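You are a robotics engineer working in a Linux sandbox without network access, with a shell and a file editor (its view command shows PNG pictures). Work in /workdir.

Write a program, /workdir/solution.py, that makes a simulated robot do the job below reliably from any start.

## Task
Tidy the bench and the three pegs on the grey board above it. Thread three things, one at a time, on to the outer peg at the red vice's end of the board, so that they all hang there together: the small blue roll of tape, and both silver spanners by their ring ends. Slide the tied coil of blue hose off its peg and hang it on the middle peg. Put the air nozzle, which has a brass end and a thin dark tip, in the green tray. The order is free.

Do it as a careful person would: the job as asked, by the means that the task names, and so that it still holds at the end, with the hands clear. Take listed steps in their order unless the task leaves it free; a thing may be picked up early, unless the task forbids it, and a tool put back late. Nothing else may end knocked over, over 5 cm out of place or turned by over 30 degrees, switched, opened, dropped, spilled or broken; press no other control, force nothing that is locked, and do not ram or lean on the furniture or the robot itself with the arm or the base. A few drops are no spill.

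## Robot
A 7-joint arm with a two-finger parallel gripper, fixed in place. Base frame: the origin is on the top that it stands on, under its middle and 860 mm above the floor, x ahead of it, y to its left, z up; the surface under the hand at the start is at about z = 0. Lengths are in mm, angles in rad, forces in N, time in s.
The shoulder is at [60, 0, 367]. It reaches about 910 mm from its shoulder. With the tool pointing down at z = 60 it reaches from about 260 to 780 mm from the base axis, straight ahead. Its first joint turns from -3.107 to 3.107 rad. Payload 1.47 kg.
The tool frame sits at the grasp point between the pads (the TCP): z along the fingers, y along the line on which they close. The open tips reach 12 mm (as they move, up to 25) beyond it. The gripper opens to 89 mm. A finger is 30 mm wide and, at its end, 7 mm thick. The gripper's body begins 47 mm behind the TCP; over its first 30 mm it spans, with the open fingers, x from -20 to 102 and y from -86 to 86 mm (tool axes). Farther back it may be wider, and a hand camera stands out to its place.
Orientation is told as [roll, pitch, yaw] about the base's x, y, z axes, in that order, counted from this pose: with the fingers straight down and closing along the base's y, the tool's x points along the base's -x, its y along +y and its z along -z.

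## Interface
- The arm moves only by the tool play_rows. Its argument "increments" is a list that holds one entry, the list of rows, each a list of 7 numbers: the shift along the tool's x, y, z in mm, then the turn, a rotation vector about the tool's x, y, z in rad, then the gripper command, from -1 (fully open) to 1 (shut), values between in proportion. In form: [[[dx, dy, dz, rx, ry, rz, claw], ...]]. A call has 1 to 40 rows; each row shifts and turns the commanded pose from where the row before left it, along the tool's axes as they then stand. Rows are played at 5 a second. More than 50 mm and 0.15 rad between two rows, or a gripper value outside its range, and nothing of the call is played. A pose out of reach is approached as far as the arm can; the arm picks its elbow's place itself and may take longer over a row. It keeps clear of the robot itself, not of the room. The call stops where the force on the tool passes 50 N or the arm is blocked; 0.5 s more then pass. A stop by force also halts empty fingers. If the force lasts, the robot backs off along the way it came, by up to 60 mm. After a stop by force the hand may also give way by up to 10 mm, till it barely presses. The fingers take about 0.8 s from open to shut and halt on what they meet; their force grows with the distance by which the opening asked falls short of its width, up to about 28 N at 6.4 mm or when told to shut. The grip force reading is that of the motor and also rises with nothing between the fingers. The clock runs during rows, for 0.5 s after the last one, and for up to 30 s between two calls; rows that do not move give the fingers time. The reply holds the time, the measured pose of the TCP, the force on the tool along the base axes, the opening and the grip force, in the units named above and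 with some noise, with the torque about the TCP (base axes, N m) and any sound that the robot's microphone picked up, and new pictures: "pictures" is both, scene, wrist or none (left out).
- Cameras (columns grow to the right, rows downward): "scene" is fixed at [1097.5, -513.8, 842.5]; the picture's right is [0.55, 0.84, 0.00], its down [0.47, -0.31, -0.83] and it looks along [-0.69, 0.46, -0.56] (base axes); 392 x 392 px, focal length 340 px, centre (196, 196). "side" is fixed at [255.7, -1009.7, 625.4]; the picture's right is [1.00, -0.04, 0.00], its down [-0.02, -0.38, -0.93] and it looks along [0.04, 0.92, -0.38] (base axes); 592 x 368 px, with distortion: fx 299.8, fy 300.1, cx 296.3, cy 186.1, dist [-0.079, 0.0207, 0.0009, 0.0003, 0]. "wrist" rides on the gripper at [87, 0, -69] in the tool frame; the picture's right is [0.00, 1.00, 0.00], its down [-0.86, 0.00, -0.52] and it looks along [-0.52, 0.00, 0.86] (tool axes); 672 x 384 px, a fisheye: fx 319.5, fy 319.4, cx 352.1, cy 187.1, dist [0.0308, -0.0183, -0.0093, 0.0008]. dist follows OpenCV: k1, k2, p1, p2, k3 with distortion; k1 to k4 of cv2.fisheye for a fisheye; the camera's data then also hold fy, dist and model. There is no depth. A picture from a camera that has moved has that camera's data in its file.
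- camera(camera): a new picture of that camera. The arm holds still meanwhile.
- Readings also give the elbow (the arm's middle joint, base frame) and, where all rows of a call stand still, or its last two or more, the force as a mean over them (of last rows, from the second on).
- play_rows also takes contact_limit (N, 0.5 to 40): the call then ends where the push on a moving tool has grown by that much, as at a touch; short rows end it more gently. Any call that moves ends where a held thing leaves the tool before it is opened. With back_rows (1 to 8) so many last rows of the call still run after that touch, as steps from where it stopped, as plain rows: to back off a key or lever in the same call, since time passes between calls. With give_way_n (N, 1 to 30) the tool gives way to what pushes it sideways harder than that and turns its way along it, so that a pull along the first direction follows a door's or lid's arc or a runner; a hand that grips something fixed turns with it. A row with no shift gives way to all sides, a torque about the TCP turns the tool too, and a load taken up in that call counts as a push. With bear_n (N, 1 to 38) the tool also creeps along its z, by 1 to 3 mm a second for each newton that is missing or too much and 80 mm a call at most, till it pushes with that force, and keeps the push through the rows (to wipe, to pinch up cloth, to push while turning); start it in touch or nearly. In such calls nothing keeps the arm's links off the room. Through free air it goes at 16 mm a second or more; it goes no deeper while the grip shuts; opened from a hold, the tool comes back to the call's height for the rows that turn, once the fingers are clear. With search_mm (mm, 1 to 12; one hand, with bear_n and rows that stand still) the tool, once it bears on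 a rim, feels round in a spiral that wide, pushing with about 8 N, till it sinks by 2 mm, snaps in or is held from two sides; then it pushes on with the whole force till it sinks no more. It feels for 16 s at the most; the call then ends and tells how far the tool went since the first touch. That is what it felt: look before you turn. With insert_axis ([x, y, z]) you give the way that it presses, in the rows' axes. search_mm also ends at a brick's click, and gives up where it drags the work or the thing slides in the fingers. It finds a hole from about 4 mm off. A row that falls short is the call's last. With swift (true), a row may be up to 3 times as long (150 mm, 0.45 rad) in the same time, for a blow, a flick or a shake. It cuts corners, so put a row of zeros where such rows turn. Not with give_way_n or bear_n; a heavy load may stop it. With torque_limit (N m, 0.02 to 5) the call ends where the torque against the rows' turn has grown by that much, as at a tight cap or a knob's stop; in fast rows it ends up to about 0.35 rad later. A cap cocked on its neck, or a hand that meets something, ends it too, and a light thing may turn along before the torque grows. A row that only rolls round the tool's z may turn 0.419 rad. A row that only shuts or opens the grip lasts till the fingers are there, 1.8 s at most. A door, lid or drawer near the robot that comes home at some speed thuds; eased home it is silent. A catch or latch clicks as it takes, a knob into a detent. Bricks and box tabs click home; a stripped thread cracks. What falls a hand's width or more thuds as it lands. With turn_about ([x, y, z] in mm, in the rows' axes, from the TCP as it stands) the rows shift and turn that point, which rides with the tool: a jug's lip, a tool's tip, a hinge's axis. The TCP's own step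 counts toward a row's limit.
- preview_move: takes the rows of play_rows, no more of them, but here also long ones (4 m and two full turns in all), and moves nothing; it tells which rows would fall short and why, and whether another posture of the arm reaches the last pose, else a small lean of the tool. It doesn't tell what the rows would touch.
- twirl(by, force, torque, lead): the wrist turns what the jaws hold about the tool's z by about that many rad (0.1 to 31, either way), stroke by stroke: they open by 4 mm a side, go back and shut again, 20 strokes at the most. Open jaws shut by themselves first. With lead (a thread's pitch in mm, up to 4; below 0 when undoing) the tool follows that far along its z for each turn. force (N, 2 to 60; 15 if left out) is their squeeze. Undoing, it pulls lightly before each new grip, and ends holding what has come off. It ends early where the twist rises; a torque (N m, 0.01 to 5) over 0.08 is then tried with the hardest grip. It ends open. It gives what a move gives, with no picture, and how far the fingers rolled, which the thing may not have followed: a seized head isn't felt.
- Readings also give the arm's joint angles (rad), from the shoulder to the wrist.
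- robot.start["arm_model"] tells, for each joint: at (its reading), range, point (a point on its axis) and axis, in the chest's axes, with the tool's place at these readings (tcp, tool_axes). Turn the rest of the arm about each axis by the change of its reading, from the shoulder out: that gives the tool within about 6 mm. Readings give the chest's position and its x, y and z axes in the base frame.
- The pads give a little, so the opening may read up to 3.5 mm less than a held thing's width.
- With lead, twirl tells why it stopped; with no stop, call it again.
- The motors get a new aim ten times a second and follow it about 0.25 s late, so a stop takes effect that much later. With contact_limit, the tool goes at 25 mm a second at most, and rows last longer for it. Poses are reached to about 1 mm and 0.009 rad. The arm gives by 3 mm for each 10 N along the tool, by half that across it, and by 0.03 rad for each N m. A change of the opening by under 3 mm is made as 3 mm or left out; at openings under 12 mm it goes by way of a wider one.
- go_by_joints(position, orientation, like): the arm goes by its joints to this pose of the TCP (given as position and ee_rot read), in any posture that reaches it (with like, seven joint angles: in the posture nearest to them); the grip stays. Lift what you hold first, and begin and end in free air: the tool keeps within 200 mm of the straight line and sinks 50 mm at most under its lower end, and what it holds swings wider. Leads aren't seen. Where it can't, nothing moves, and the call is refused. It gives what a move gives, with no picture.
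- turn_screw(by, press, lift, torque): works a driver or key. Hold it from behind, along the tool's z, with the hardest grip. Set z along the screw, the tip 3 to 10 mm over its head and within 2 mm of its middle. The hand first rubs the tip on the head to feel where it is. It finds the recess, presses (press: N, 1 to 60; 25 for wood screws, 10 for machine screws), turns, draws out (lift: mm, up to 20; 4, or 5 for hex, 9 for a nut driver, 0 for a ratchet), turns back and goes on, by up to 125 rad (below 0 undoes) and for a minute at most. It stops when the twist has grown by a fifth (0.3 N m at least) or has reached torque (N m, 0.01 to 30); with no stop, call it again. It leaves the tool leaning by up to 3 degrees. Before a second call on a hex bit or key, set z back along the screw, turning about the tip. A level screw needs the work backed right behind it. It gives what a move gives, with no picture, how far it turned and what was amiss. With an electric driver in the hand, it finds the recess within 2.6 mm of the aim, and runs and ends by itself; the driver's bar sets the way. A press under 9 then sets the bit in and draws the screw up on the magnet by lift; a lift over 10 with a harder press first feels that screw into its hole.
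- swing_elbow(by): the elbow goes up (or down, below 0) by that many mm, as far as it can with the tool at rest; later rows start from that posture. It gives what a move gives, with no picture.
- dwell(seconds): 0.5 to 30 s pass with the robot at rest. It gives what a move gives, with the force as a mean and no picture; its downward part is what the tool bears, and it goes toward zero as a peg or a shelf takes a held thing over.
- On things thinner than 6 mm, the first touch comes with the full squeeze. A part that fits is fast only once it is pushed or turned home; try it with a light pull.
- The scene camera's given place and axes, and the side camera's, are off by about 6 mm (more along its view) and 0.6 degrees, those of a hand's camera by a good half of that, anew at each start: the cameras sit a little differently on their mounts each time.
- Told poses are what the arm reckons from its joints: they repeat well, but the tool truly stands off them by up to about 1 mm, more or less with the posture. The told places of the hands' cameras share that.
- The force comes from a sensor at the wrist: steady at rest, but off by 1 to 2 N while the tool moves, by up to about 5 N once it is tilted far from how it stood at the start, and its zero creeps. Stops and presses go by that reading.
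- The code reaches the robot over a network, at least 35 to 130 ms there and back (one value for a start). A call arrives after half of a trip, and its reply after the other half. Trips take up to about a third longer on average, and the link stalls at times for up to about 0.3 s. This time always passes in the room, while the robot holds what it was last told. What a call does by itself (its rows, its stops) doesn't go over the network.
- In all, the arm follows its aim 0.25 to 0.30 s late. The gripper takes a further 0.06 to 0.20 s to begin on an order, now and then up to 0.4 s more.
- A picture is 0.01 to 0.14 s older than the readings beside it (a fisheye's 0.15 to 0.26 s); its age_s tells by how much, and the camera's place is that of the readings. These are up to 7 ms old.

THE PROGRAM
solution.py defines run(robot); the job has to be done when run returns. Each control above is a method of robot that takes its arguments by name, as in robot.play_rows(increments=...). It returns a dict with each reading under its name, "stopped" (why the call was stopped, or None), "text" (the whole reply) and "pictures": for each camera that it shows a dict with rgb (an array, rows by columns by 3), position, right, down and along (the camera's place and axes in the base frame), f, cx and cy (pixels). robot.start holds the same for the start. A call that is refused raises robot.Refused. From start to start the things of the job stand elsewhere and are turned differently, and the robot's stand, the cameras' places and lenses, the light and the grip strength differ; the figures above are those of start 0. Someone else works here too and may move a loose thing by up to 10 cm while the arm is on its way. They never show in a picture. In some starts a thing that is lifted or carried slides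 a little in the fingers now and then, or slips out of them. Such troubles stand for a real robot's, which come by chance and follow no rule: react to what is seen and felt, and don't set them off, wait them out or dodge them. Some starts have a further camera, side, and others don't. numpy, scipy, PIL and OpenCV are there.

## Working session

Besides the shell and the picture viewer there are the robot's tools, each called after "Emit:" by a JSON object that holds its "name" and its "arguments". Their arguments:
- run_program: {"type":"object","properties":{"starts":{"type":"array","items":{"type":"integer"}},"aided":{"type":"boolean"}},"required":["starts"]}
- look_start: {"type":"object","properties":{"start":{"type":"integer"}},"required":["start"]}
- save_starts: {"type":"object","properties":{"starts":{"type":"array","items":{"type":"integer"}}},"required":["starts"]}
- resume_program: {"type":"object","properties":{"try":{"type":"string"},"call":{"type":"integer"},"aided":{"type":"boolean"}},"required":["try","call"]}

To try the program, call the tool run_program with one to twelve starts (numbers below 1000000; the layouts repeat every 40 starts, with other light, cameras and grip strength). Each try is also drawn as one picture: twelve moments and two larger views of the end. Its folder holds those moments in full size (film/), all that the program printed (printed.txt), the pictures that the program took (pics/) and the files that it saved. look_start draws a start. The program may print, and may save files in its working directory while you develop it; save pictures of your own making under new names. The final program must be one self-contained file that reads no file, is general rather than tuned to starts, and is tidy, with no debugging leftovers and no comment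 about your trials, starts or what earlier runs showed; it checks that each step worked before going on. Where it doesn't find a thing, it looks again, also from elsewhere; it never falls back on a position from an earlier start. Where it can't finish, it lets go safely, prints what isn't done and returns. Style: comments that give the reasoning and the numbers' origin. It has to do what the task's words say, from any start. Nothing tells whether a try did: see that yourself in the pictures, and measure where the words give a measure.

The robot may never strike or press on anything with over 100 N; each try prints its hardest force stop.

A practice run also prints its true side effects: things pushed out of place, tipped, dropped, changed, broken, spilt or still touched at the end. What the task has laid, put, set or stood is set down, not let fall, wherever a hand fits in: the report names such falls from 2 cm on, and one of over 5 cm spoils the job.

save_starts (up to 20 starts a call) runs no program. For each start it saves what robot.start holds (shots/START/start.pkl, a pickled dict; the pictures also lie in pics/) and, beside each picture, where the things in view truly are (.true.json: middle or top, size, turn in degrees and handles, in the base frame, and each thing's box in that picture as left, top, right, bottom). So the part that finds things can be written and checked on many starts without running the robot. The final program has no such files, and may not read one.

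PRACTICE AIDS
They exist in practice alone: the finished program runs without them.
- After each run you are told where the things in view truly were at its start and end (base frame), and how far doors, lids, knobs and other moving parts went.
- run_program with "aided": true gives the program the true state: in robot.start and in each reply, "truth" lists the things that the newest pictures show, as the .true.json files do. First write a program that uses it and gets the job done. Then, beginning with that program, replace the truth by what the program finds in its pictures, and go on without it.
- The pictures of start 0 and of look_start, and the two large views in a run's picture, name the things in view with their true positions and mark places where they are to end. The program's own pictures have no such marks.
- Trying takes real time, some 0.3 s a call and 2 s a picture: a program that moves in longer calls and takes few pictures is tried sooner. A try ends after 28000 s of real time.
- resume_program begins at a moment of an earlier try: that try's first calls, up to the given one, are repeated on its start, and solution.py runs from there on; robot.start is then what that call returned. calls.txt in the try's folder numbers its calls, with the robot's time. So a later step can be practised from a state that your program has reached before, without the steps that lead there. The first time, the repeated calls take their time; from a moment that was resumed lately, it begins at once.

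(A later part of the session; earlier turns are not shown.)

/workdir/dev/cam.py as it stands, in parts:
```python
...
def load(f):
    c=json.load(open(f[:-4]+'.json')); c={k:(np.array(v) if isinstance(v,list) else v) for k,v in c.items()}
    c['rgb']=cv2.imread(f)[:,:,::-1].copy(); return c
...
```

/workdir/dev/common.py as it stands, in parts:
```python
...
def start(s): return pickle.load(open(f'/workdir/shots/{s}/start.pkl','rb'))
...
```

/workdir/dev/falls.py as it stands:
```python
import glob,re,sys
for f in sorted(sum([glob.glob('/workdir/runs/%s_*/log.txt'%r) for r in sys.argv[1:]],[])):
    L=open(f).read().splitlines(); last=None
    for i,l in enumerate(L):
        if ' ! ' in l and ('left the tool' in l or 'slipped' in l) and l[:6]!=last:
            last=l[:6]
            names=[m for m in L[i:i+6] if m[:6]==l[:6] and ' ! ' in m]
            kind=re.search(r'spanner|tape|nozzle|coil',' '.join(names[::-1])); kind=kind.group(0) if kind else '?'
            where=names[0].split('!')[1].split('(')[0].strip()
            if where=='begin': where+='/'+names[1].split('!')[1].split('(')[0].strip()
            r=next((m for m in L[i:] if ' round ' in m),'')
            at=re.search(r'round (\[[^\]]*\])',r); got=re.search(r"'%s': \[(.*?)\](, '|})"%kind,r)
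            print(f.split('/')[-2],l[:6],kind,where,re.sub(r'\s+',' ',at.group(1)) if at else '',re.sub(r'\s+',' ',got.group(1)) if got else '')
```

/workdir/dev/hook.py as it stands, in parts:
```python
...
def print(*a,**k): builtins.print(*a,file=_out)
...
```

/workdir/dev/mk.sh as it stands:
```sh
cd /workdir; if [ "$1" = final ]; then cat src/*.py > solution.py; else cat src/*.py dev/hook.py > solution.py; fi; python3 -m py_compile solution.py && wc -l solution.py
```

View /workdir/runs/051_start1015/film.png

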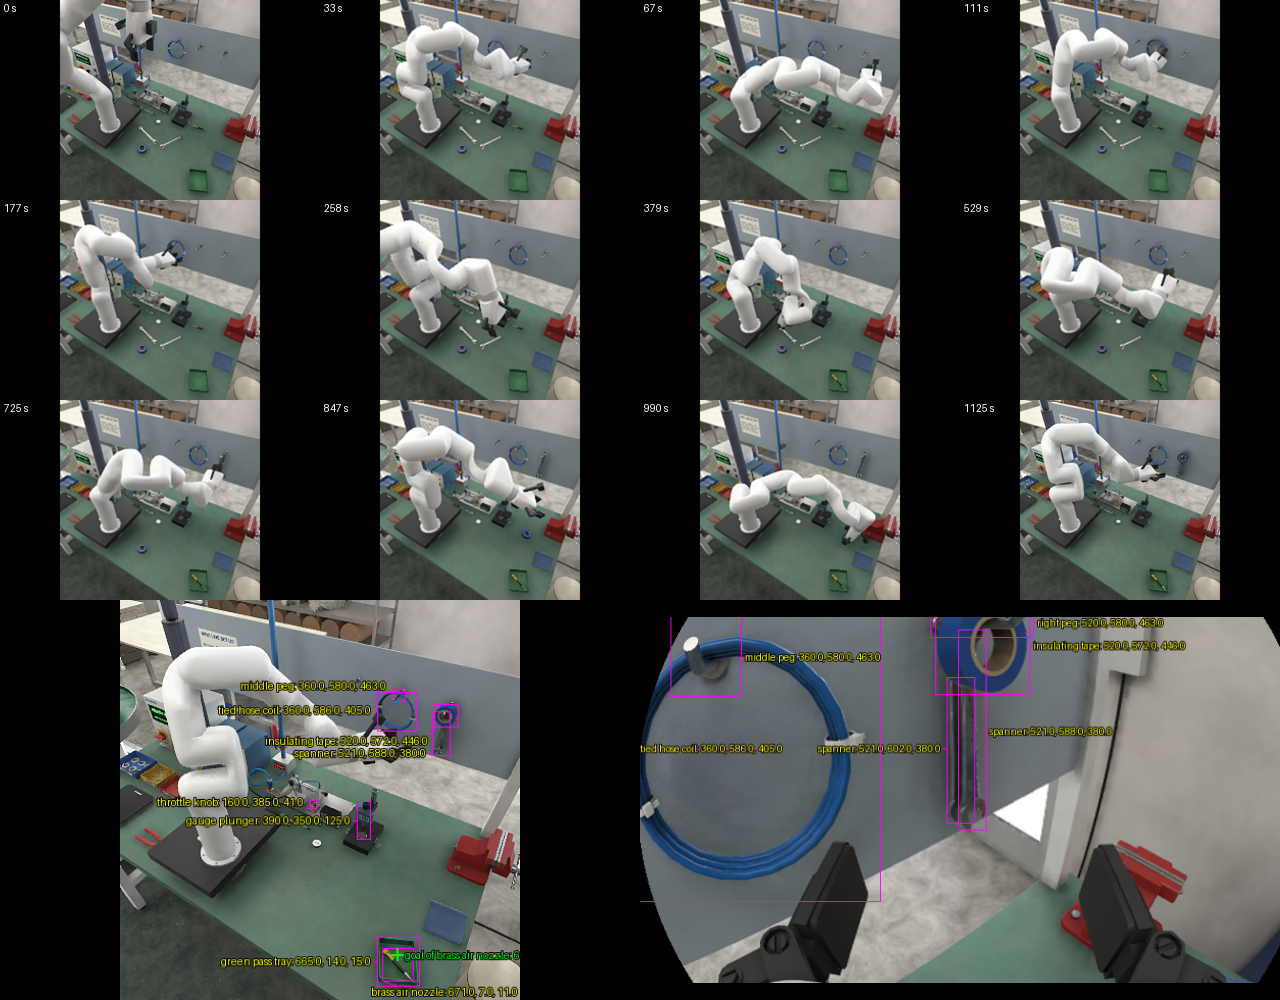

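```bash
cd /workdir && cp solution.py dev/final_051.py && sh dev/mk.sh && sed -n 80,140p dev/hook.py; cat dev/drop2.py | head -70; ls dev; ls runs | cut -c1-3 | uniq -c | tr '\n' ' '
```

```text
2165 solution.py
def spot(self,v,kind):
    was=self.seen[kind][0]; r=_sp(self,v,kind); _say('spot',kind.name,_short(was),'->',_short(r)); return r
Job.spot=spot
_lr=Job.look_round
def look_round(self,*a):
    _lr(self,*a); _say('round',a[0],{k.name:[_short(t) for t in v] for k,v in self.seen.items()})
Job.look_round=look_round
_sv=Job.survey
def survey(self,*a):
    _sv(self,*a); _say('seen',{k.name:[_short(t) for t in v] for k,v in self.seen.items()},'vice',self.bench.vice)
Job.survey=survey
import builtins,io
_out=io.StringIO()
def print(*a,**k): builtins.print(*a,file=_out)
_run=run
def run(robot):
    try: _run(robot)
    except Exception: print('CRASH',traceback.format_exc()[-900:])
    finally:
        [pickle.dump(_views[i:i+30],open('views%03d.pkl'%i,'wb')) for i in range(0,min(len(_views),240),30)]; _say('END views',len(_views),'cpu %.0f'%time.process_time())
        open('log.txt','w').write(_out.getvalue())
        L=_out.getvalue().splitlines()
        builtins.print('\n'.join(l[:170] for l in L if 'CRASH' in l or (' ! ' in l and not any(l[l.index('Fail') if 'Fail' in l else 0:]==m[m.index('Fail') if 'Fail' in m else 0:] and l[:6]==m[:6] for m in L[:L.index(l)])) or 'END' in l or 'ot done' in l)[-900:])

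# ---- probe: let spanners fall from the top of the lift, then finish the job
_grip=Job.grip; _dropped=[0,0]
def grip(self,shape,way):
    _grip(self,shape,way)
    x=self.arm.robot.start['position']; plan=PLANS[min(PLANS,key=lambda p:np.linalg.norm(np.array(p)-x))]
    k=min(self.hung[SPANNER],1)
    if shape is SPANNER and _dropped[k]<plan[k]:
        _dropped[k]+=1; self.arm.go([moved(self.arm.pose,-150*UP)]); self.arm.set_opening(30); self.arm.rest(); self.arm.set_opening(0); raise Failed('let fall on purpose')
Job.grip=grip
PLANS={(383.4, 76.4, 608.5): (0, 0), (306.0, 95.2, 660.2): (4, 0), (337.9, 198.3, 641.4): (3, 4)}
R.npy
a.png
b.png
base0.py
cam.py
cams.py
carries.py
case.py
collect.py
common.py
cover.py
drag.py
drop.py
drop2.py
e.py
ed.py
ev.py
ev0.log
ev1.log
ev_a_0.pkl
ev_a_1.pkl
ev_b_0.pkl
ev_b_1.pkl
ev_g_0.pkl
ev_g_1.pkl
evr.py
exp1.py
exp2.py
exp3.py
falls.py
final_051.py
hook.py
hull.py
kin.py
kin2.py
m2.py
m_scene_0.png
m_scene_1.png
m_scene_2.png
m_scene_3.png
m_side_0.png
m_side_1.png
m_side_2.png
m_side_3.png
m_side_4.png
m_wrist_0.png
m_wrist_1.png
m_wrist_2.png
m_wrist_3.png
m_wrist_4.png
map_n.png
map_s.png
mk.sh
mont.py
mounts.pkl
o1.txt
o2.txt
plan_test.py
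reach.py
reach_new.txt
reach_old.txt
rep.py
resume.py
solution_035.py
src_013
src_015
src_022
src_024
src_032
src_035
src_044
src_050
src_051
st.py
summ.py
t.py
t2.py
tile.py
v.py
      1 003       1 004       1 005      12 006       1 007       4 008       1 009       1 010       1 011       1 012       6 013       8 014      12 015       1 019       1 020       1 021      12 022       4 023      12 024       4 025       4 026       8 027       1 029       1 030       1 031       1 032       1 033       1 034      12 035       1 036       1 037       1 038       1 039       2 041       3 043      12 044       1 045      12 047       1 048       1 049      12 050      12 051 
```

Emit:
{"name": "run_program", "arguments": {"starts": [1015]}}

```text
start 1015: the program ran to its end; ended at 1109 s after 591 calls; force stops 0; side effects: none; picture: runs/052_start1015/film.png
truly, at the start (base frame, mm): insulating tape middle [289.0, 12.0, 10.0], turned 151.0 degrees; right peg top [520.0, 580.0, 463.0], turned 0.0 degrees; spanner middle [262.0, 118.0, 4.0], turned -15.0 degrees; spanner middle [424.0, 158.0, 4.0], turned -118.0 degrees; tied hose coil middle [200.0, 582.0, 405.0], turned 0.0 degrees; middle peg top [360.0, 580.0, 463.0], turned 0.0 degrees; brass air nozzle middle [538.0, 353.0, 7.0], turned 11.0 degrees; green pass tray middle [665.0, 14.0, 15.0], turned 116.0 degrees
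truly, at the end (base frame, mm): insulating tape middle [520.0, 573.0, 446.0], turned 180.0 degrees; right peg top [520.0, 580.0, 463.0], turned 0.0 degrees; spanner middle [521.0, 589.0, 380.0], turned -54.0 degrees; spanner middle [521.0, 602.0, 380.0], turned -53.0 degrees; tied hose coil middle [361.0, 590.0, 405.0], turned 1.0 degrees; middle peg top [360.0, 580.0, 463.0], turned 0.0 degrees; brass air nozzle middle [660.0, 16.0, 11.0], turned -22.0 degrees; green pass tray middle [666.0, 14.0, 15.0], turned 116.0 degrees; gauge plunger middle [390.0, 350.0, 125.0], slid to -0.0 (shut 0.0, open 40.0); throttle knob middle [160.0, 385.0, 41.0], turned to 90.0 degrees (shut -90.0, open 90.0)
truly, parts that move: gauge plunger slides from 0 (shut) to 40 (open) mm: -0 at the start, -0 to -0 on the way, -0 at the end; hand valve lever turns from -20 (shut) to 20 (open) degrees: -20 at the start, -20 to -20 on the way, -20 at the end; vice jaw slides from 0 (shut) to 80 (open) mm: -0 at the start, -0 to -0 on the way, -0 at the end; red air valve lever turns from 90 (shut) to 0 (open) degrees: 0 at the start, 0 to 0 on the way, 0 at the end; test cylinder rod slides from 0 (shut) to 60 (open) mm: 0 at the start, 0 to 0 on the way, 0 at the end; throttle knob turns from -90 (shut) to 90 (open) degrees: 90 at the start, 90 to 90 on the way, 90 at the end; vice screw bar turns from 0 (shut) to 200 (open) degrees: -0 at the start, -0 to -0 on the way, -0 at the end
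 214.0   ! begin() Failed('the held thing left the tool; the commanded pose is now the measured one')
 252.3   ! take(nozzle ) Failed('the fingers stand 18 mm apart, so they have not got the nozzle')
 332.6   ! take(nozzle ) Failed('the fingers stand 0 mm apart, so they have not got the nozzle')
 390.5   ! take(nozzle ) Failed('stopped in row 9: the held thing left the tool; the commanded pose is now the measured one')
 536.2   ! take(spanner ) Failed('stopped in row 5: the held thing left the tool; the commanded pose is now the measured one')
 725.5   ! thread(39.50) Failed("the spanner's ring is not to be seen in the hand")
 920.8   ! take(tape ) Failed('stopped in row 7: the held thing left the tool; the commanded pose is now the measured one')
1108.8  END views 77 cpu 137
```

```bash
cd /workdir && ls runs/051_start1015/pics | grep png | tr '\n' ' '; echo; cat runs/051_start1015/pics/$(ls runs/051_start1015/pics | grep json | sed -n 20p); echo; awk '{if($4!=p||$4=="play_rows"){printf "%s:%s:%s ", $1,$2,substr($4,1,1)}; p=$4}' runs/051_start1015/calls.txt | fold -w 220 | sed -n 1,40p; cat dev/mont.py
```

```text
000_scene.png 000_side.png 000_wrist.png 001_wrist.png 015_wrist.png 019_wrist.png 022_wrist.png 027_wrist.png 034_wrist.png 039_wrist.png 046_wrist.png 052_wrist.png 059_wrist.png 069_wrist.png 072_wrist.png 080_wrist.png 084_wrist.png 095_wrist.png 099_wrist.png 103_wrist.png 115_wrist.png 118_wrist.png 137_wrist.png 144_wrist.png 155_wrist.png 164_wrist.png 168_wrist.png 172_wrist.png 176_wrist.png 179_wrist.png 184_wrist.png 189_wrist.png 193_wrist.png 200_wrist.png 205_wrist.png 208_wrist.png 209_wrist.png 217_wrist.png 228_wrist.png 232_wrist.png 238_wrist.png 267_wrist.png 300_wrist.png 311_wrist.png 315_wrist.png 321_wrist.png 332_wrist.png 344_wrist.png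 353_wrist.png 362_wrist.png 365_wrist.png 372_wrist.png 384_wrist.png 409_wrist.png 420_wrist.png 424_wrist.png 430_wrist.png 444_wrist.png 467_wrist.png 484_wrist.png 487_wrist.png 493_wrist.png 520_wrist.png 530_wrist.png 533_wrist.png 539_wrist.png 552_wrist.png 561_wrist.png 564_wrist.png 580_wrist.png 585_wrist.png 588_wrist.png 595_wrist.png 610_wrist.png 650_wrist.png 664_wrist.png 668_wrist.png 678_wrist.png 691_wrist.png 
{"position": [450.7, 415.9, 486.3], "right": [0.9074, 0.0047, -0.4202], "down": [-0.3573, -0.5177, -0.7774], "along": [-0.2211, 0.8556, -0.468], "f": 319.5, "cx": 352.1, "cy": 187.1, "fy": 319.4, "dist": [0.0308, -0.0183, -0.0093, 0.0008], "model": "fisheye", "age_s": 0.246}
1:0.9:p 2:2.5:p 3:3.7:g 13:14.8:p 14:16.2:g 16:18.2:p 17:19.4:g 19:21.3:p 20:22.6:g 23:25.7:p 24:26.9:p 25:28.0:g 29:32.1:p 30:33.3:g 33:36.4:p 34:37.6:g 39:43.5:p 40:44.7:g 44:48.7:p 45:50.0:g 50:55.4:p 51:56.7:g 58:65.
3:p 59:67.3:g 60:68.1:p 61:69.7:g 67:77.9:p 68:79.2:g 70:81.1:p 71:82.4:p 72:84.2:g 74:90.4:p 75:91.8:p 76:101.8:p 77:103.8:p 78:104.6:p 79:110.9:p 80:115.9:p 81:116.7:p 82:122.9:p 83:127.9:p 84:128.7:p 85:134.9:p 86:139
.9:p 87:150.1:p 88:152.1:p 89:153.4:p 90:154.2:p 91:159.0:p 92:160.3:g 93:161.1:p 94:162.5:g 96:164.5:p 97:165.3:p 98:167.4:g 108:184.3:p 109:185.7:p 110:195.7:p 111:197.9:p 112:198.7:p 113:204.2:p 114:207.3:p 115:208.7:
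p 116:211.3:p 117:212.4:g 118:213.2:p 119:214.6:g 128:224.9:p 129:226.2:g 135:233.4:p 136:234.2:p 137:240.4:g 140:243.3:p 141:249.4:g 143:252.8:p 144:258.4:g 146:260.4:p 147:266.4:g 149:268.4:p 150:274.3:g 153:277.3:p 15
4:281.4:p 155:284.8:g 158:289.4:p 159:291.1:p 160:300.1:p 161:300.8:p 162:304.4:p 163:306.5:p 164:307.2:p 165:309.9:p 166:313.2:p 167:314.2:p 168:317.9:p 169:319.7:g 172:322.4:p 173:331.6:p 174:332.3:p 175:333.7:p 176:33
6.8:p 177:339.0:p 178:340.0:p 179:344.4:p 180:345.5:g 182:347.9:p 183:348.7:p 184:354.1:p 185:358.3:g 193:367.2:p 194:370.4:p 195:379.4:p 196:380.2:p 197:384.4:p 198:386.6:p 199:387.4:p 200:390.5:p 201:393.9:p 202:394.7:
p 203:398.4:p 204:400.9:g 229:427.9:p 230:428.8:p 231:429.6:p 232:431.6:g 242:449.4:p 243:452.5:p 244:454.6:p 245:455.8:p 246:460.2:p 247:461.5:g 259:474.6:p 260:476.0:p 261:480.6:g 270:490.6:p 271:493.0:p 272:502.4:p 27
3:503.2:p 274:507.8:p 275:509.9:p 276:510.7:p 277:512.7:p 278:516.1:p 279:516.9:p 280:520.6:p 281:522.1:g 289:530.0:p 290:530.9:p 291:532.0:p 292:532.8:p 293:534.8:g 300:543.8:p 301:544.6:p 302:551.8:g 309:559.0:p 310:55
9.9:p 311:563.9:g 318:571.5:p 319:574.0:p 320:584.6:p 321:585.4:p 322:590.0:p 323:592.2:p 324:593.0:p 325:596.4:p 326:599.8:p 327:600.6:p 328:604.7:p 329:606.3:g 339:616.4:p 340:619.0:p 341:621.2:p 342:629.8:p 343:632.8:
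p 344:635.0:p 345:636.2:p 346:639.2:p 347:640.5:g 362:657.3:p 363:659.1:p 364:665.5:g 373:675.7:p 374:678.5:p 375:688.8:p 376:689.6:p 377:694.2:p 378:696.3:p 379:697.1:p 380:699.3:p 381:702.6:p 382:703.5:p 383:707.5:p 38
4:709.1:g 396:720.8:p 397:723.5:p 398:725.5:p 399:734.0:p 400:736.0:p 401:737.8:p 402:739.0:p 403:741.8:p 404:743.1:g 418:759.2:p 419:760.6:p 420:763.1:g 434:779.4:p 435:780.6:p 436:789.6:p 437:790.4:p 438:794.0:p 439:79
6.1:p 440:797.0:p 441:800.9:p 442:804.3:p 443:805.1:p 444:808.5:p 445:809.9:g 462:827.0:p 463:828.5:p 464:829.8:g 469:835.2:p 470:843.2:p 471:846.4:g 478:855.2:p 479:856.5:p 480:865.5:p 481:866.3:p 482:869.8:p 483:871.9:
p 484:872.7:p 485:876.7:p 486:880.2:p 487:881.0:p 488:884.7:p 489:885.5:p 490:887.1:p 491:887.9:p 492:889.0:g 498:895.4:p 499:896.2:p 500:902.1:p 501:905.3:g 508:914.2:p 509:915.7:p 510:925.5:p 511:926.2:p 512:929.9:p 51
3:932.0:p 514:932.8:p 515:936.8:p 516:939.2:p 517:940.0:p 518:941.8:p 519:952.5:p 520:953.8:g 525:959.5:p 526:960.3:p 527:967.5:p 528:970.1:g 531:973.1:p 532:974.4:p 533:983.8:p 534:984.6:p 535:988.2:p 536:990.3:p 537:99
1.0:p 538:995.7:p 539:999.2:p 540:1000.0:p 541:1003.7:p 542:1005.6:g 555:1018.2:p 556:1020.9:p 557:1022.9:p 558:1030.0:p 559:1033.6:p 560:1034.8:p 561:1037.4:p 562:1038.9:g 593:1074.5:p 594:1075.7:g 607:1090.5:p 608:1091
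.7:g 611:1094.8:p 612:1096.9:g 619:1105.8:p 620:1106.6:p 621:1112.6:g 632:1125.2:p import pickle,numpy as np,cv2
for cam,n,cols in (('scene',12,4),('wrist',9,3),('side',9,3)):
    ims=[]
    for s in range(40):
        d=pickle.load(open(f'shots/{s}/start.pkl','rb'))
        if cam in d['pictures']:
            im=d['pictures'][cam]['rgb'][:,:,::-1].copy()
            cv2.putText(im,str(s),(5,20),0,0.7,(0,255,255),2)
            ims.append(im)
    for k in range(0,len(ims),n):
        b=ims[k:k+n]
        while len(b)<n: b.append(np.zeros_like(ims[0]))
        cv2.imwrite(f'dev/m_{cam}_{k//n}.png',np.vstack([np.hstack(b[i:i+cols]) for i in range(0,n,cols)]))
```

```bash
cd /workdir && sed -n '/2[0-9][0-9]\.[0-9]/,$p' runs/052_start1015/log.txt | cut -c1-190 | grep -v 'carry dq' | sed -n 1,150p
```

```text
 172.6  seen {'spanner': ['0.94 [260.9 119.5]/166', '0.92 [425.2 159.8]/62'], 'tape': ['0.85 [290.3  10.5]/0'], 'nozzle': ['0.95 [537.5 354. ]/-169'], 'tray': ['0.86 [666.6  14.5]/116']} vic
 172.6  > tidy_nozzle()
 172.6   > take(nozzle )
 182.3    begin() = Way(0.7 cr0.0 end=[537.5 354.   26.3] z=[   0.    0. -100.] x11 n=3) 
 183.9    spot nozzle 0.95 [537.5 354. ]/-169 -> 0.98 [536.  353.5]/-169
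 195.3    spot nozzle 0.98 [536.  353.5]/-169 -> 0.99 [533.2 351.6]/-169
 201.1     stop: stopped in row 8: the force on the tool changed by as much as was aske F [0.3 0.1 0.6] at [533.8 352.2  24.8]
 201.1    settle([[533.2 351.6  26.3]/11] 1.53) = 0.07 
 208.0    grip nozzle True w 14.4 f 27.2 moved [-3.  -0.2 -0. ] [-0.   0.  -1.2]
 214.0    SWING from [0.62, 0.34, 0.04, 1.69, -0.08, 0.99, 0.52] to [0.2, 0.39, -0.19, 1.62, 0.03, 1.0, 0.38] got [0.48, 0.36, -0.04, 1.67, -0.05, 0.99, 0.46] [604.2 251.5 306.2]
 214.0   ! begin() Failed('the held thing left the tool; the commanded pose is now the measured one')
 214.0  ! tidy_nozzle() Failed('the held thing left the tool; the commanded pose is now the measured one')
 214.0  > recover()
 219.7   round [604.3 251.5 306.2] {'spanner': ['0.94 [425.1 159.3]/62', '0.94 [260.9 119.5]/166'], 'tape': ['0.85 [290.3  10.5]/0'], 'nozzle': ['0.98 [655.8 348.6]/166'], 'tray': ['0.86 [66
 219.7  > tidy_nozzle()
 219.7   > take(nozzle )
 231.3    begin() = Way(1.1 cr0.0 end=[634.4 353.8  26.3] z=[   0.    0. -100.] x-14 n=3) 
 232.1    spot nozzle 0.98 [655.8 348.6]/166 -> 0.98 [654.9 347.2]/167
 243.5    spot nozzle 0.98 [654.9 347.2]/167 -> 1.00 [652.  347.7]/167
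 249.0     stop: stopped in row 8: the force on the tool changed by as much as was aske F [0.2 0.  0.4] at [631.5 353.2  24.8]
 249.0    settle([[630.6 352.8  26.3]/-13] 1.53) = 0.07 
 252.3   ! take(nozzle ) Failed('the fingers stand 18 mm apart, so they have not got the nozzle')
 252.3  ! tidy_nozzle() Failed('the fingers stand 18 mm apart, so they have not got the nozzle')
 252.3  > recover()
 265.8  > tidy_nozzle()
 265.8   > take(nozzle )
 291.4    round [652.  347.7   0. ] {'spanner': ['0.94 [425.1 159.3]/62', '0.94 [260.9 119.5]/166'], 'tape': ['0.85 [290.3  10.5]/0'], 'nozzle': ['1.00 [652.  347.7]/167'], 'tray': ['0.86 [6
 311.2    begin() = Way(3.6 cr0.0 end=[630.6 352.8  26.3] z=[   0.    0. -100.] x167 n=3) 
 312.0    spot nozzle 1.00 [652.  347.7]/167 -> 0.98 [655.2 347.9]/168
 324.2    spot nozzle 0.98 [655.2 347.9]/168 -> 0.98 [655.7 347.9]/167
 329.9     stop: stopped in row 8: the force on the tool changed by as much as was aske F [0.3 0.1 0.4] at [634.7 353.3  25.1]
 329.9    settle([[634.3 352.8  26.3]/167] 0.97) = -0.20 
 332.6   ! take(nozzle ) Failed('the fingers stand 0 mm apart, so they have not got the nozzle')
 332.6  ! tidy_nozzle() Failed('the fingers stand 0 mm apart, so they have not got the nozzle')
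 332.6  > recover()
 347.1  > tidy_nozzle()
 347.1   > take(nozzle )
 354.7    begin() = Way(5.2 cr0.0 end=[614.6 289.8  38.7] z=[  5.  20. -98.] x167 n=4 DRAG[-47.7 -51.2]) 
 355.5    spot nozzle 0.98 [655.7 347.9]/167 -> 0.98 [599.8 416.2]/164
 362.7    begin() = Way(0.3 cr0.0 end=[599.8 416.2  26.3] z=[   0.    0. -100.] x164 n=3) 
 363.5    spot nozzle 0.98 [599.8 416.2]/164 -> 0.98 [600.5 416.1]/164
 375.9    spot nozzle 0.98 [600.5 416.1]/164 -> 0.98 [601.7 415.7]/164
 381.3     stop: stopped in row 8: the force on the tool changed by as much as was aske F [0.1 0.2 0.3] at [602.2 415.8  25.3]
 381.3    settle([[601.7 415.7  26.3]/164] 0.97) = 0.00 
 388.0    grip nozzle True w 12.1 f 27.4 moved [-0.3 -0.4  0. ] [-0. -0.  1.]
 390.5    stop: stopped in row 9: the held thing left the tool; the commanded pose is  F [-0.1 -0.1 -0.4] at [599.6 360.3 212.7]
 390.5   ! take(nozzle ) Failed('stopped in row 9: the held thing left the tool; the commanded pose is now the measured one')
 390.5  ! tidy_nozzle() Failed('stopped in row 9: the held thing left the tool; the commanded pose is now the measured one')
 390.5  > recover()
 407.8   round [600.  360.4 213.1] {'spanner': ['0.94 [425.1 159.3]/62', '0.94 [260.9 119.5]/166'], 'tape': ['0.85 [290.3  10.5]/0'], 'nozzle': ['0.98 [687.7 350.8]/150'], 'tray': ['0.86 [66
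 407.8  > tidy_nozzle()
 407.8   > take(nozzle )
 426.8    begin() = Way(4.6 cr0.0 end=[665.3 358.9  30.4] z=[ 49.  -9. -87.] x170 n=3) 
 427.6    spot nozzle 0.98 [687.7 350.8]/150 -> 0.96 [686.8 350.3]/149
 441.0    spot nozzle 0.96 [686.8 350.3]/149 -> 0.90 [692.  347.7]/150
 446.9     stop: stopped in row 7: the force on the tool changed by as much as was aske F [0.6 1.  1.1] at [669.2 355.7  28.8]
 446.9    settle([[669.5 355.8  30.4]/170] 1.71) = 0.13 
 454.2    grip nozzle False w 14.4 f 27.5 moved [0. 0. 0.] [0. 0. 0.]
 463.4   begin() = Way(0.0 cr0.6 end=[642.8  22.3  33.4] z=[ 46. -19. -87.] x158 n=3) 
 465.0   spot tray 0.86 [665.2  13.1]/116 -> 0.77 [664.3  13.5]/116
 476.5   spot tray 0.77 [664.3  13.5]/116 -> 0.78 [665.4  13.5]/116
 477.8   grip nozzle False w 14.4 f 28.2 moved [0. 0. 0.] [0. 0. 0.]
 483.0    stop: stopped in row 8: the force on the tool changed by as much as was aske F [-0.1  0.7  1.4] at [643.4  23.1  34.7]
 483.0   settle([[642.9  22.7  33.4]/158]) = 1.32 
 500.8    round [665.4  13.5   0. ] {'spanner': ['0.94 [425.1 159.3]/62', '0.94 [260.9 119.5]/166'], 'tape': ['0.85 [290.3  10.5]/0'], 'nozzle': ['0.94 [659.2  17.3]/159'], 'tray': ['0.83 [6
 500.8   nozzle_in_tray() = True cpu4
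 500.8  > hang(spanner 1)
 500.8   > choose_peg()
 500.8   > take(spanner )
 510.4    begin() = Way(0.0 cr0.0 end=[434.5 176.9  26.3] z=[   0.    0. -100.] x62 n=3) 
 511.2    spot spanner 0.94 [425.1 159.3]/62 -> 0.94 [424.1 159.9]/61
 524.2    spot spanner 0.94 [424.1 159.9]/61 -> 0.90 [424.  158.5]/61
 531.0     stop: stopped in row 8: the force on the tool changed by as much as was aske F [ 0.5 -0.4  0.7] at [433.3 175.4  24.7]
 531.0    settle([[433.6 176.   26.3]/61] 1.53) = -0.03 
 536.2    stop: stopped in row 5: the held thing left the tool; the commanded pose is  F [ 0.2  0.1 -0.1] at [433.3 175.4  60.2]
 536.2   ! take(spanner ) Failed('stopped in row 5: the held thing left the tool; the commanded pose is now the measured one')
 536.2  ! hang(spanner 1) Failed('stopped in row 5: the held thing left the tool; the commanded pose is now the measured one')
 536.2  > recover()
 553.7   round [433.3 175.4  60.2] {'spanner': ['0.96 [426.9 162.1]/62', '0.94 [260.9 119.5]/166'], 'tape': ['0.85 [290.3  10.5]/0'], 'nozzle': ['0.94 [659.2  17.3]/159'], 'tray': ['0.83 [66
 553.7  > hang(spanner 1)
 553.7   > take(spanner )
 563.7    begin() = Way(0.0 cr0.0 end=[436.3 179.7  26.3] z=[   0.    0. -100.] x62 n=3) 
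 564.5    spot spanner 0.96 [426.9 162.1]/62 -> 0.96 [426.9 161.8]/62
 578.0    spot spanner 0.96 [426.9 161.8]/62 -> 0.93 [426.3 160.4]/62
 585.4     stop: stopped in row 7: the force on the tool changed by as much as was aske F [0.  0.2 0.3] at [436.2 178.1  24.7]
 585.4    settle([[435.8 178.   26.3]/62] 1.53) = -0.03 
 592.9    fit_ring() = [0.77 [-22.6   0.4  24.7]/0] 
 592.9    grip spanner True w 13.1 f 27.7 moved [-2.6  0.4 -1.6] [0. 4. 0.]
 596.6   > thread(52.50)
 607.3    begin() = Way(0.0 cr0.0 end=[519.  580.5 406.5] z=[  0. 100.   7.] x-90 n=12 back190/14) 
 608.1    fit_ring() = [0.79 [-20.   -0.4  26.3]/0] 
 608.1    grip spanner True w 13.1 f 28.2 moved [ 2.6 -0.8  1.6] [ 0. -4.  0.]
 626.6    stop: stopped in row 7: the force on the tool changed by as much as was aske F [2.6 0.8 0.4] at [520.3 581.2 402. ]
 649.9   spanners_hanging() = 1 
 649.9   tape_hanging() = 0 
 649.9  > hang(spanner 2)
 649.9   > take(spanner )
 666.4    begin() = Way(1.1 cr0.0 end=[227.6 127.9  29.3] z=[-25.   6. -97.] x166 n=3) 
 667.1    spot spanner 0.94 [260.9 119.5]/166 -> 0.94 [259.9 117.9]/166
 680.1    spot spanner 0.94 [259.9 117.9]/166 -> 0.93 [260.2 117.7]/165
 686.5     stop: stopped in row 7: the force on the tool changed by as much as was aske F [ 0.7 -0.4  0.1] at [227.  125.9  27.9]
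 686.5    settle([[227.  126.3  29.3]/165] 1.51) = 0.13 
 694.3    fit_ring() = [0.85 [-40.8   0.   17.2]/0] 
 694.3    grip spanner True w 12.8 f 28.3 moved [-0.2  0.  -2.2] [0. 3. 0.]
 697.8   > thread(39.50)
 724.8    begin() = Way(1.8 cr0.0 end=[519.4 564.7 419.2] z=[ 0. 95. 31.] x-90 n=11 back190/7) 
 725.5    fit_ring() = [0.59 [-42.8  -0.4  24.8]/0] 
 725.5    grip spanner False w 12.8 f 28.2 moved [0. 0. 0.] [0. 0. 0.]
 725.5   ! thread(39.50) Failed("the spanner's ring is not to be seen in the hand")
 725.5  ! hang(spanner 2) Failed("the spanner's ring is not to be seen in the hand")
 725.5  > recover()
 727.2   > lay_aside()
 739.7    begin() = Way(0.2 cr0.0 end=[456.3 119.7  29. ] z=[-22.  22. -95.] x135 n=3) 
 753.8     stop: stopped in row 7: the force on the tool changed by as much as was aske F [0.9 0.  0.2] at [456.7 119.5  30.2]
 753.8    settle([[456.3 119.7  29. ]/135]) = 1.24 
 759.5  > hang(spanner 2)
 770.7   spanners_hanging() = 1 
 770.7   tape_hanging() = 0 
 770.7   > take(spanner )
 785.4    begin() = Way(0.8 cr0.0 end=[465.3 110.7  29.3] z=[ 18. -18. -97.] x135 n=3) 
 786.2    spot spanner 0.00 [480.  96.]/135 -> 0.93 [480.4  95.7]/136
 800.3    spot spanner 0.93 [480.4  95.7]/136 -> 0.88 [482.2  94.8]/136
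 807.1     stop: stopped in row 9: the force on the tool changed by as much as was aske F [0.1 0.7 0.5] at [467.2 109.5  27.9]
 807.1    settle([[467.4 109.2  29.3]/136] 1.51) = 0.13 
 814.5    fit_ring() = [0.88 [-12.1   0.   33.6]/0] 
 814.5    grip spanner True w 13.1 f 27.7 moved [ 0.4  0.  -0.1] [0. 0. 0.]
 818.6   > thread(39.50)
 829.1    begin() = Way(0.0 cr0.0 end=[519.4 564.4 406. ] z=[  0.  97. -26.] x90 n=12 back190/14) 
 829.9    fit_ring() = [0.80 [-12.8  -0.4  34.3]/0] 
 829.9    grip spanner True w 12.8 f 27.9 moved [-0.7 -0.4  0.8] [ 0. -2.  0.]
 848.1    stop: stopped in row 8: the force on the tool changed by as much as was aske F [2.  0.6 0.4] at [520.3 564.8 404.1]
 870.9   spanners_hanging() = 2 
 870.9   tape_hanging() = 0 
 870.9  > hang(tape 1)
 870.9   > take(tape )
 892.2    begin() = Way(0.0 cr0.0 end=[290.3  10.5  22.2] z=[   0.    0. -100.] x20 n=3) 
 893.0    spot tape 0.85 [290.3  10.5]/0 -> 0.87 [290.3  12.3]/0
 903.9    spot tape 0.87 [290.3  12.3]/0 -> 0.92 [289.2  11.5]/0
 909.6     stop: stopped in row 8: the force on the tool changed by as much as was aske F [0.5 0.  0.5] at [289.4  10.6  15.1]
 909.6    settle([[289.2  11.5  22.2]/20] 7.74) = 0.62 
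 918.9    grip tape True w 60.8 f 25.9 moved [0.  0.3 0. ] [0. 0. 0.]
 920.8    stop: stopped in row 7: the held thing left the tool; the commanded pose is  F [ 0.5 -0.1 -0.2] at [289.1  12.2 184. ]
 920.8   ! take(tape ) Failed('stopped in row 7: the held thing left the tool; the commanded pose is now the measured one')
 920.8  ! hang(tape 1) Failed('stopped in row 7: the held thing left the tool; the commanded pose is now the measured one')
 920.8  > recover()
 933.8   round [289.2  12.3 183.7] {'spanner': [], 'tape': ['0.85 [290.8  11.8]/0'], 'nozzle': ['0.94 [659.2  17.3]/159'], 'tray': ['0.83 [666.5  14. ]/116']}
 933.8  > hang(tape 1)
 933.8   > take(tape )
 945.4    begin() = Way(0.0 cr0.0 end=[290.8  11.8  22.2] z=[   0.    0. -100.] x40 n=3) 
 946.2    spot tape 0.85 [290.8  11.8]/0 -> 0.87 [290.5  12.1]/0
```

```bash
cd /workdir && cat > dev/p.py <<'EOF'
import sys,cv2,json,numpy as np
run=sys.argv[1]; cols=int(sys.argv[2]); sc=float(sys.argv[3]); ims=[]
for n in sys.argv[4:]:
    f='/workdir/runs/%s/pics/%03d_wrist'%(run,int(n)); im=cv2.imread(f+'.png'); j=json.load(open(f+'.json'))
    im=cv2.resize(im,None,fx=sc,fy=sc,interpolation=cv2.INTER_AREA)
    cv2.putText(im,'%s %s'%(n,[round(x) for x in j['position']]),(5,15),0,0.5,(0,255,255),1); ims.append(im)
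while len(ims)%cols: ims.append(ims[0]*0)
cv2.imwrite('/workdir/dev/a.png',np.vstack([np.hstack(ims[i:i+cols]) for i in range(0,len(ims),cols)]))
EOF
python3 dev/p.py 051_start1015 3 0.75 232 238 267 300 311 315 321 332 344 353 362 365
```

```text
(no output)
```

View /workdir/dev/a.png

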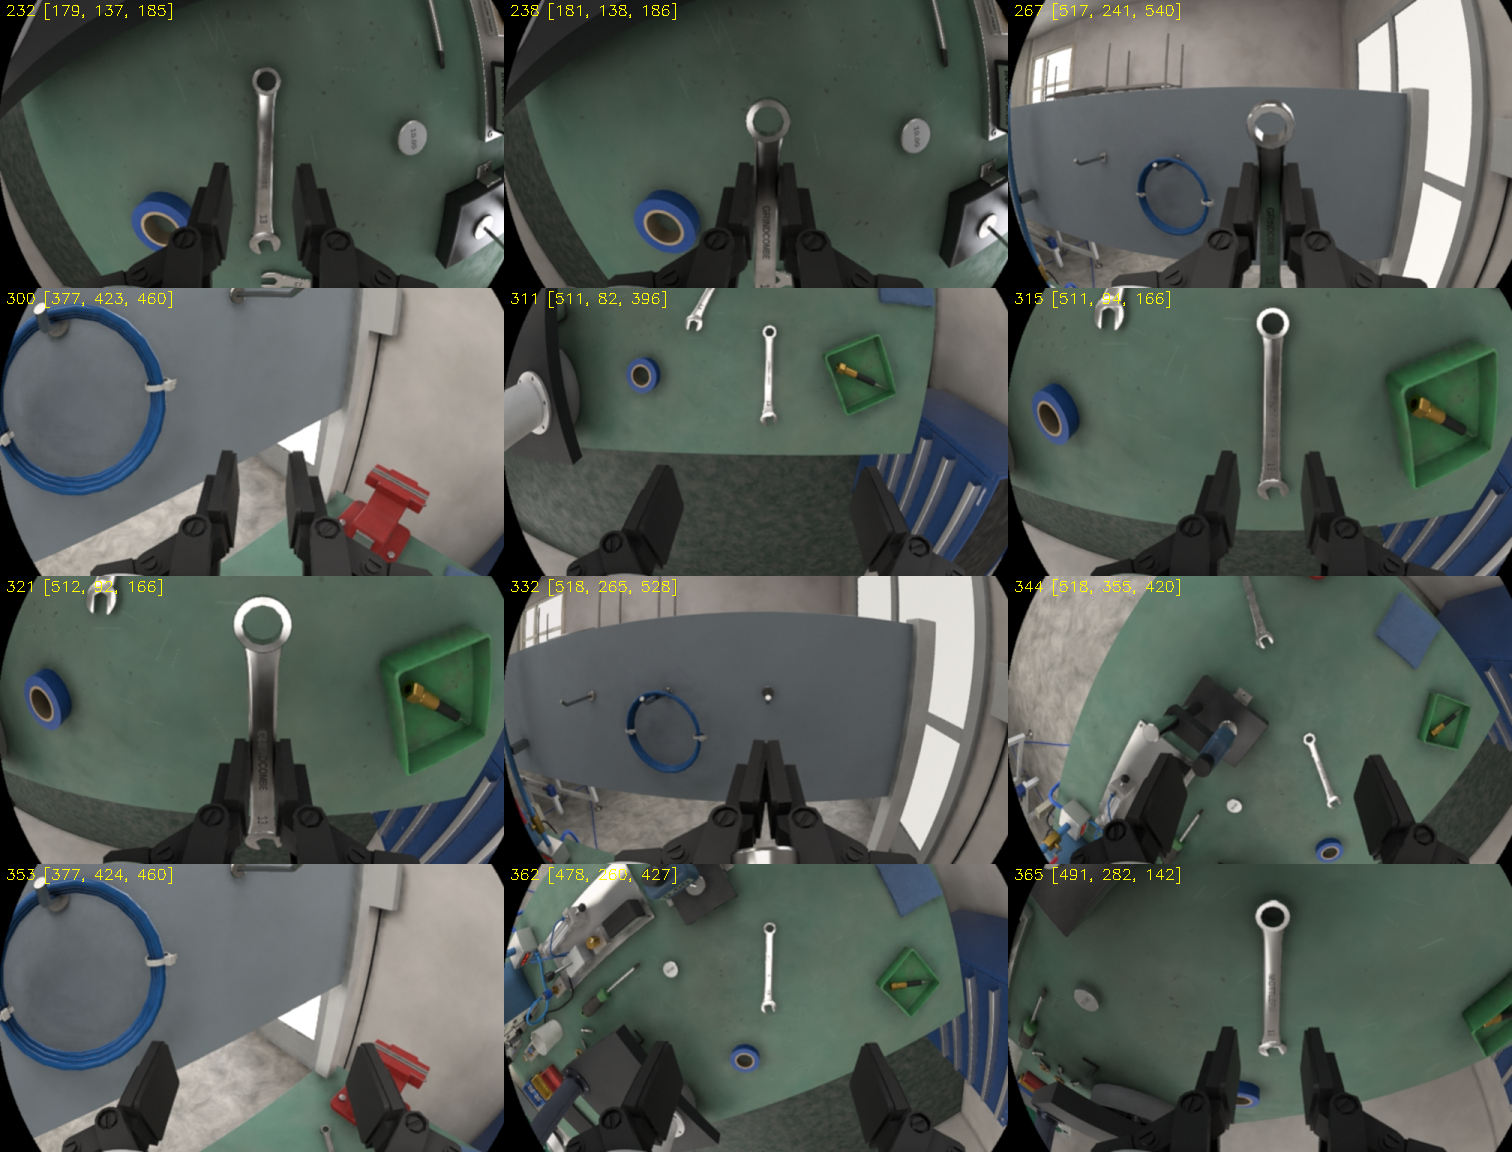

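```bash
cd /workdir && python3 - <<'EOF'
import cv2,numpy as np
a=cv2.imread('runs/051_start1015/pics/332_wrist.png')[200:,230:470]
b=cv2.imread('runs/051_start1015/pics/267_wrist.png')[100:284,230:470]
cv2.imwrite('dev/a.png',cv2.resize(np.hstack([a,b]),None,fx=2.6,fy=2.6,interpolation=cv2.INTER_CUBIC))
EOF
cat dev/drop.py; for r in 036 037 038 039 041 043 045 048 049; do for d in runs/${r}_*; do echo $d $(tail -c 300 $d/solution.py | tr '\n' ' ' | cut -c1-200); done; done; python3 dev/falls.py 035 044 047 050 | awk '{print $3,$4}' | sort | uniq -c
```

```text
# ---- DROP PROBE
def _probe(robot):
    J=Job(robot); J.attempt(J.find_board); J.survey(lambda: len(J.seen[SPANNER])>1); J.choose_peg()
    bend,into=J.board.bends[J.peg],J.board.into; res=[]; k=[int(abs(robot.start['position'][0])*10)%5]
    outer=np.sign(np.cross(into,UP)@(bend-J.board.bends[1]))
    P=((88,-10),(0,-14),(70,0),(88,15),(50,-10))
    def ways(held):
        out=[]; roll,pitch=P[k[0]%5]
        for back in (170,130,210):
            axes=turn(np.cross(UP,into)*pitch*DEG)@tool_axes(-into,UP)@turn(UP*outer*roll*DEG)
            pose=compose((bend-back*into+15*UP,axes),invert(hole_in(SPANNER,held)))
            out.append(Way(abs(back-170)/50,[moved(pose,20*UP),pose],hand_spheres(26),opening=30))
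        return J.choose(out,J.room(near=True),enough=1)
    def spanners():
        T=J.arm.reading.get('truth',[])+robot.camera(camera='scene').get('truth',[])
        return [np.array(t.get('centre',t.get('top'))) for t in T if 'spanner' in t['name']]
    def once():
        J.take(SPANNER,lambda held: bool(ways(held)))
        way=J.begin(ways(J.held),J.room(near=True)); J.arm.go(way.path[1:]); J.check_grip()
        at=compose(J.arm.pose,hole_in(SPANNER,J.held))[0]; others=[t.place for t in J.seen[SPANNER]]
        J.let_go(40); J.arm.rest(); J.arm.rest(); J.way=None
        n=len(J.seen[SPANNER]); J.lost_at[SPANNER]=at; J.look_round(at,lambda: len(J.seen[SPANNER])>n)
        Q=[p for p in spanners() if all(np.linalg.norm((p-o)[:2])>15 for o in others)][:1]
        res.append('roll %d pitch %d f%d %s'%(*P[k[0]%5],len(J.seen[SPANNER])>n,[np.round([(p-at)@into,(p-at)@np.cross(into,UP)*outer,p[2]]).astype(int).tolist() for p in Q]))
        if len(J.seen[SPANNER])>n: J.seen[SPANNER].sort(key=lambda t:t.distance(at))
        k[0]+=1
    fails=0
    for _ in range(7):
        if not J.seen[SPANNER] or fails>2: break
        try: once()
        except Failed as e:
            res.append(str(e)[:40]); fails+=1
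            try: J.recover()
            except Failed: break
    builtins.print('\n'.join(res))
_run=_probe
runs/036_start205 def run(robot): print(robot.dwell(seconds=3)["text"][:400])
runs/037_start205 def run(robot): print(robot.dwell(seconds=3)["text"][:400])
runs/038_start205 def run(robot): print(robot.dwell(seconds=3)["text"][:400])
runs/039_start205 def run(robot): print(robot.start["width"], robot.start["finger_force"], robot.start["position"]) robot.play_rows(increments=[[[0, 0, 0, 0, 0, 0, 0.3]] __pycache__ dev pics runs shots solution.py src start0 3]) robot.dwell(seconds=3)
runs/041_start203 f its lift, then finish the job _grip=Job.grip; _dropped=[] def grip(self,shape,way): _grip(self,shape,way) if shape is SPANNER and not _dropped: _dropped.append(1); self.arm.set_openi
runs/041_start211 f its lift, then finish the job _grip=Job.grip; _dropped=[] def grip(self,shape,way): _grip(self,shape,way) if shape is SPANNER and not _dropped: _dropped.append(1); self.arm.set_openi
runs/043_start201 ed[k]<plan[k]: _dropped[k]+=1; self.arm.go([moved(self.arm.pose,-150*UP)]); self.arm.set_opening(30); self.arm.rest(); self.arm.set_opening(0); raise Failed('let fall on purpose') Job.grip=gri
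runs/043_start205 ed[k]<plan[k]: _dropped[k]+=1; self.arm.go([moved(self.arm.pose,-150*UP)]); self.arm.set_opening(30); self.arm.rest(); self.arm.set_opening(0); raise Failed('let fall on purpose') Job.grip=gri
runs/043_start209 ed[k]<plan[k]: _dropped[k]+=1; self.arm.go([moved(self.arm.pose,-150*UP)]); self.arm.set_opening(30); self.arm.rest(); self.arm.set_opening(0); raise Failed('let fall on purpose') Job.grip=gri
runs/045_start1 e,yaw,lean,dirn,force,'early %.1f'%early,f0,f1,f2,'tool',p1-p0,'thing',(now.place-was.place)[:2],'turn %.0f'%((bearing(now.frame[1][:,0])-bearing(was.frame[1][:,0]))/DEG),st) except Failed
runs/048_start226 ,'\n pred',q[0].round(2).tolist(),g(q),'\n real',q1.round(2).tolist(),g(q1),'elbow',arm.reading['elbow']) self.blocked.append(arm.pose); arm.retrace(way.path[:2]+end,step=10); self.way=N
runs/049_start19 across,dirn,'z',way.path[-1][1][:,2]*100,'shift',way.shift[:2],'thing',(now.place-was.place)[:2],'turn %.0f'%((bearing(now.frame[1][:,0])-bearing(was.frame[1][:,0]))/DEG)) except Failed as
      9 nozzle take
      1 spanner begin/lay_aside
     16 spanner begin/thread
     23 spanner take
     11 spanner thread
      1 tape begin/thread
      2 tape take
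```

View /workdir/dev/a.png

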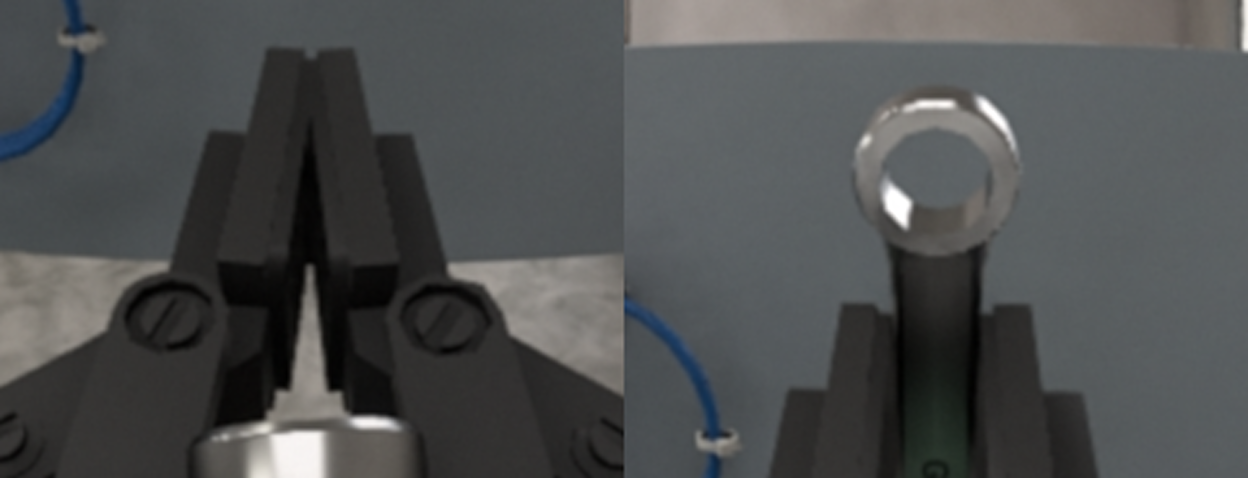

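```bash
cd /workdir && cat > solution.py <<'EOF'
def run(robot):
    print(robot.start["text"][-420:]); print([k for k in robot.start])
    for _ in range(2):
        r = robot.dwell(seconds=1); print(r["force"], r["width"], r.get("sound"), r.get("sounds"))
    for k in ("scene", "side"):
        try: robot.camera(camera=k)
        except Exception as e: print(e)
    r = robot.play_rows(increments=[[[0, 0, 0, 0, 0, 0, 0.3]]]); print(r["text"][:600])
    r = robot.dwell(seconds=2); print(r["force"], r["width"], r["text"][-200:])
EOF
sed -n 286,293p runs/051_start1015/calls.txt
```

```text
286 527.3 s go_by_joints
287 528.3 s go_by_joints
288 529.3 s go_by_joints
289 530.0 s play_rows
290 530.9 s play_rows
291 532.0 s play_rows
292 532.8 s play_rows
293 534.8 s go_by_joints
```

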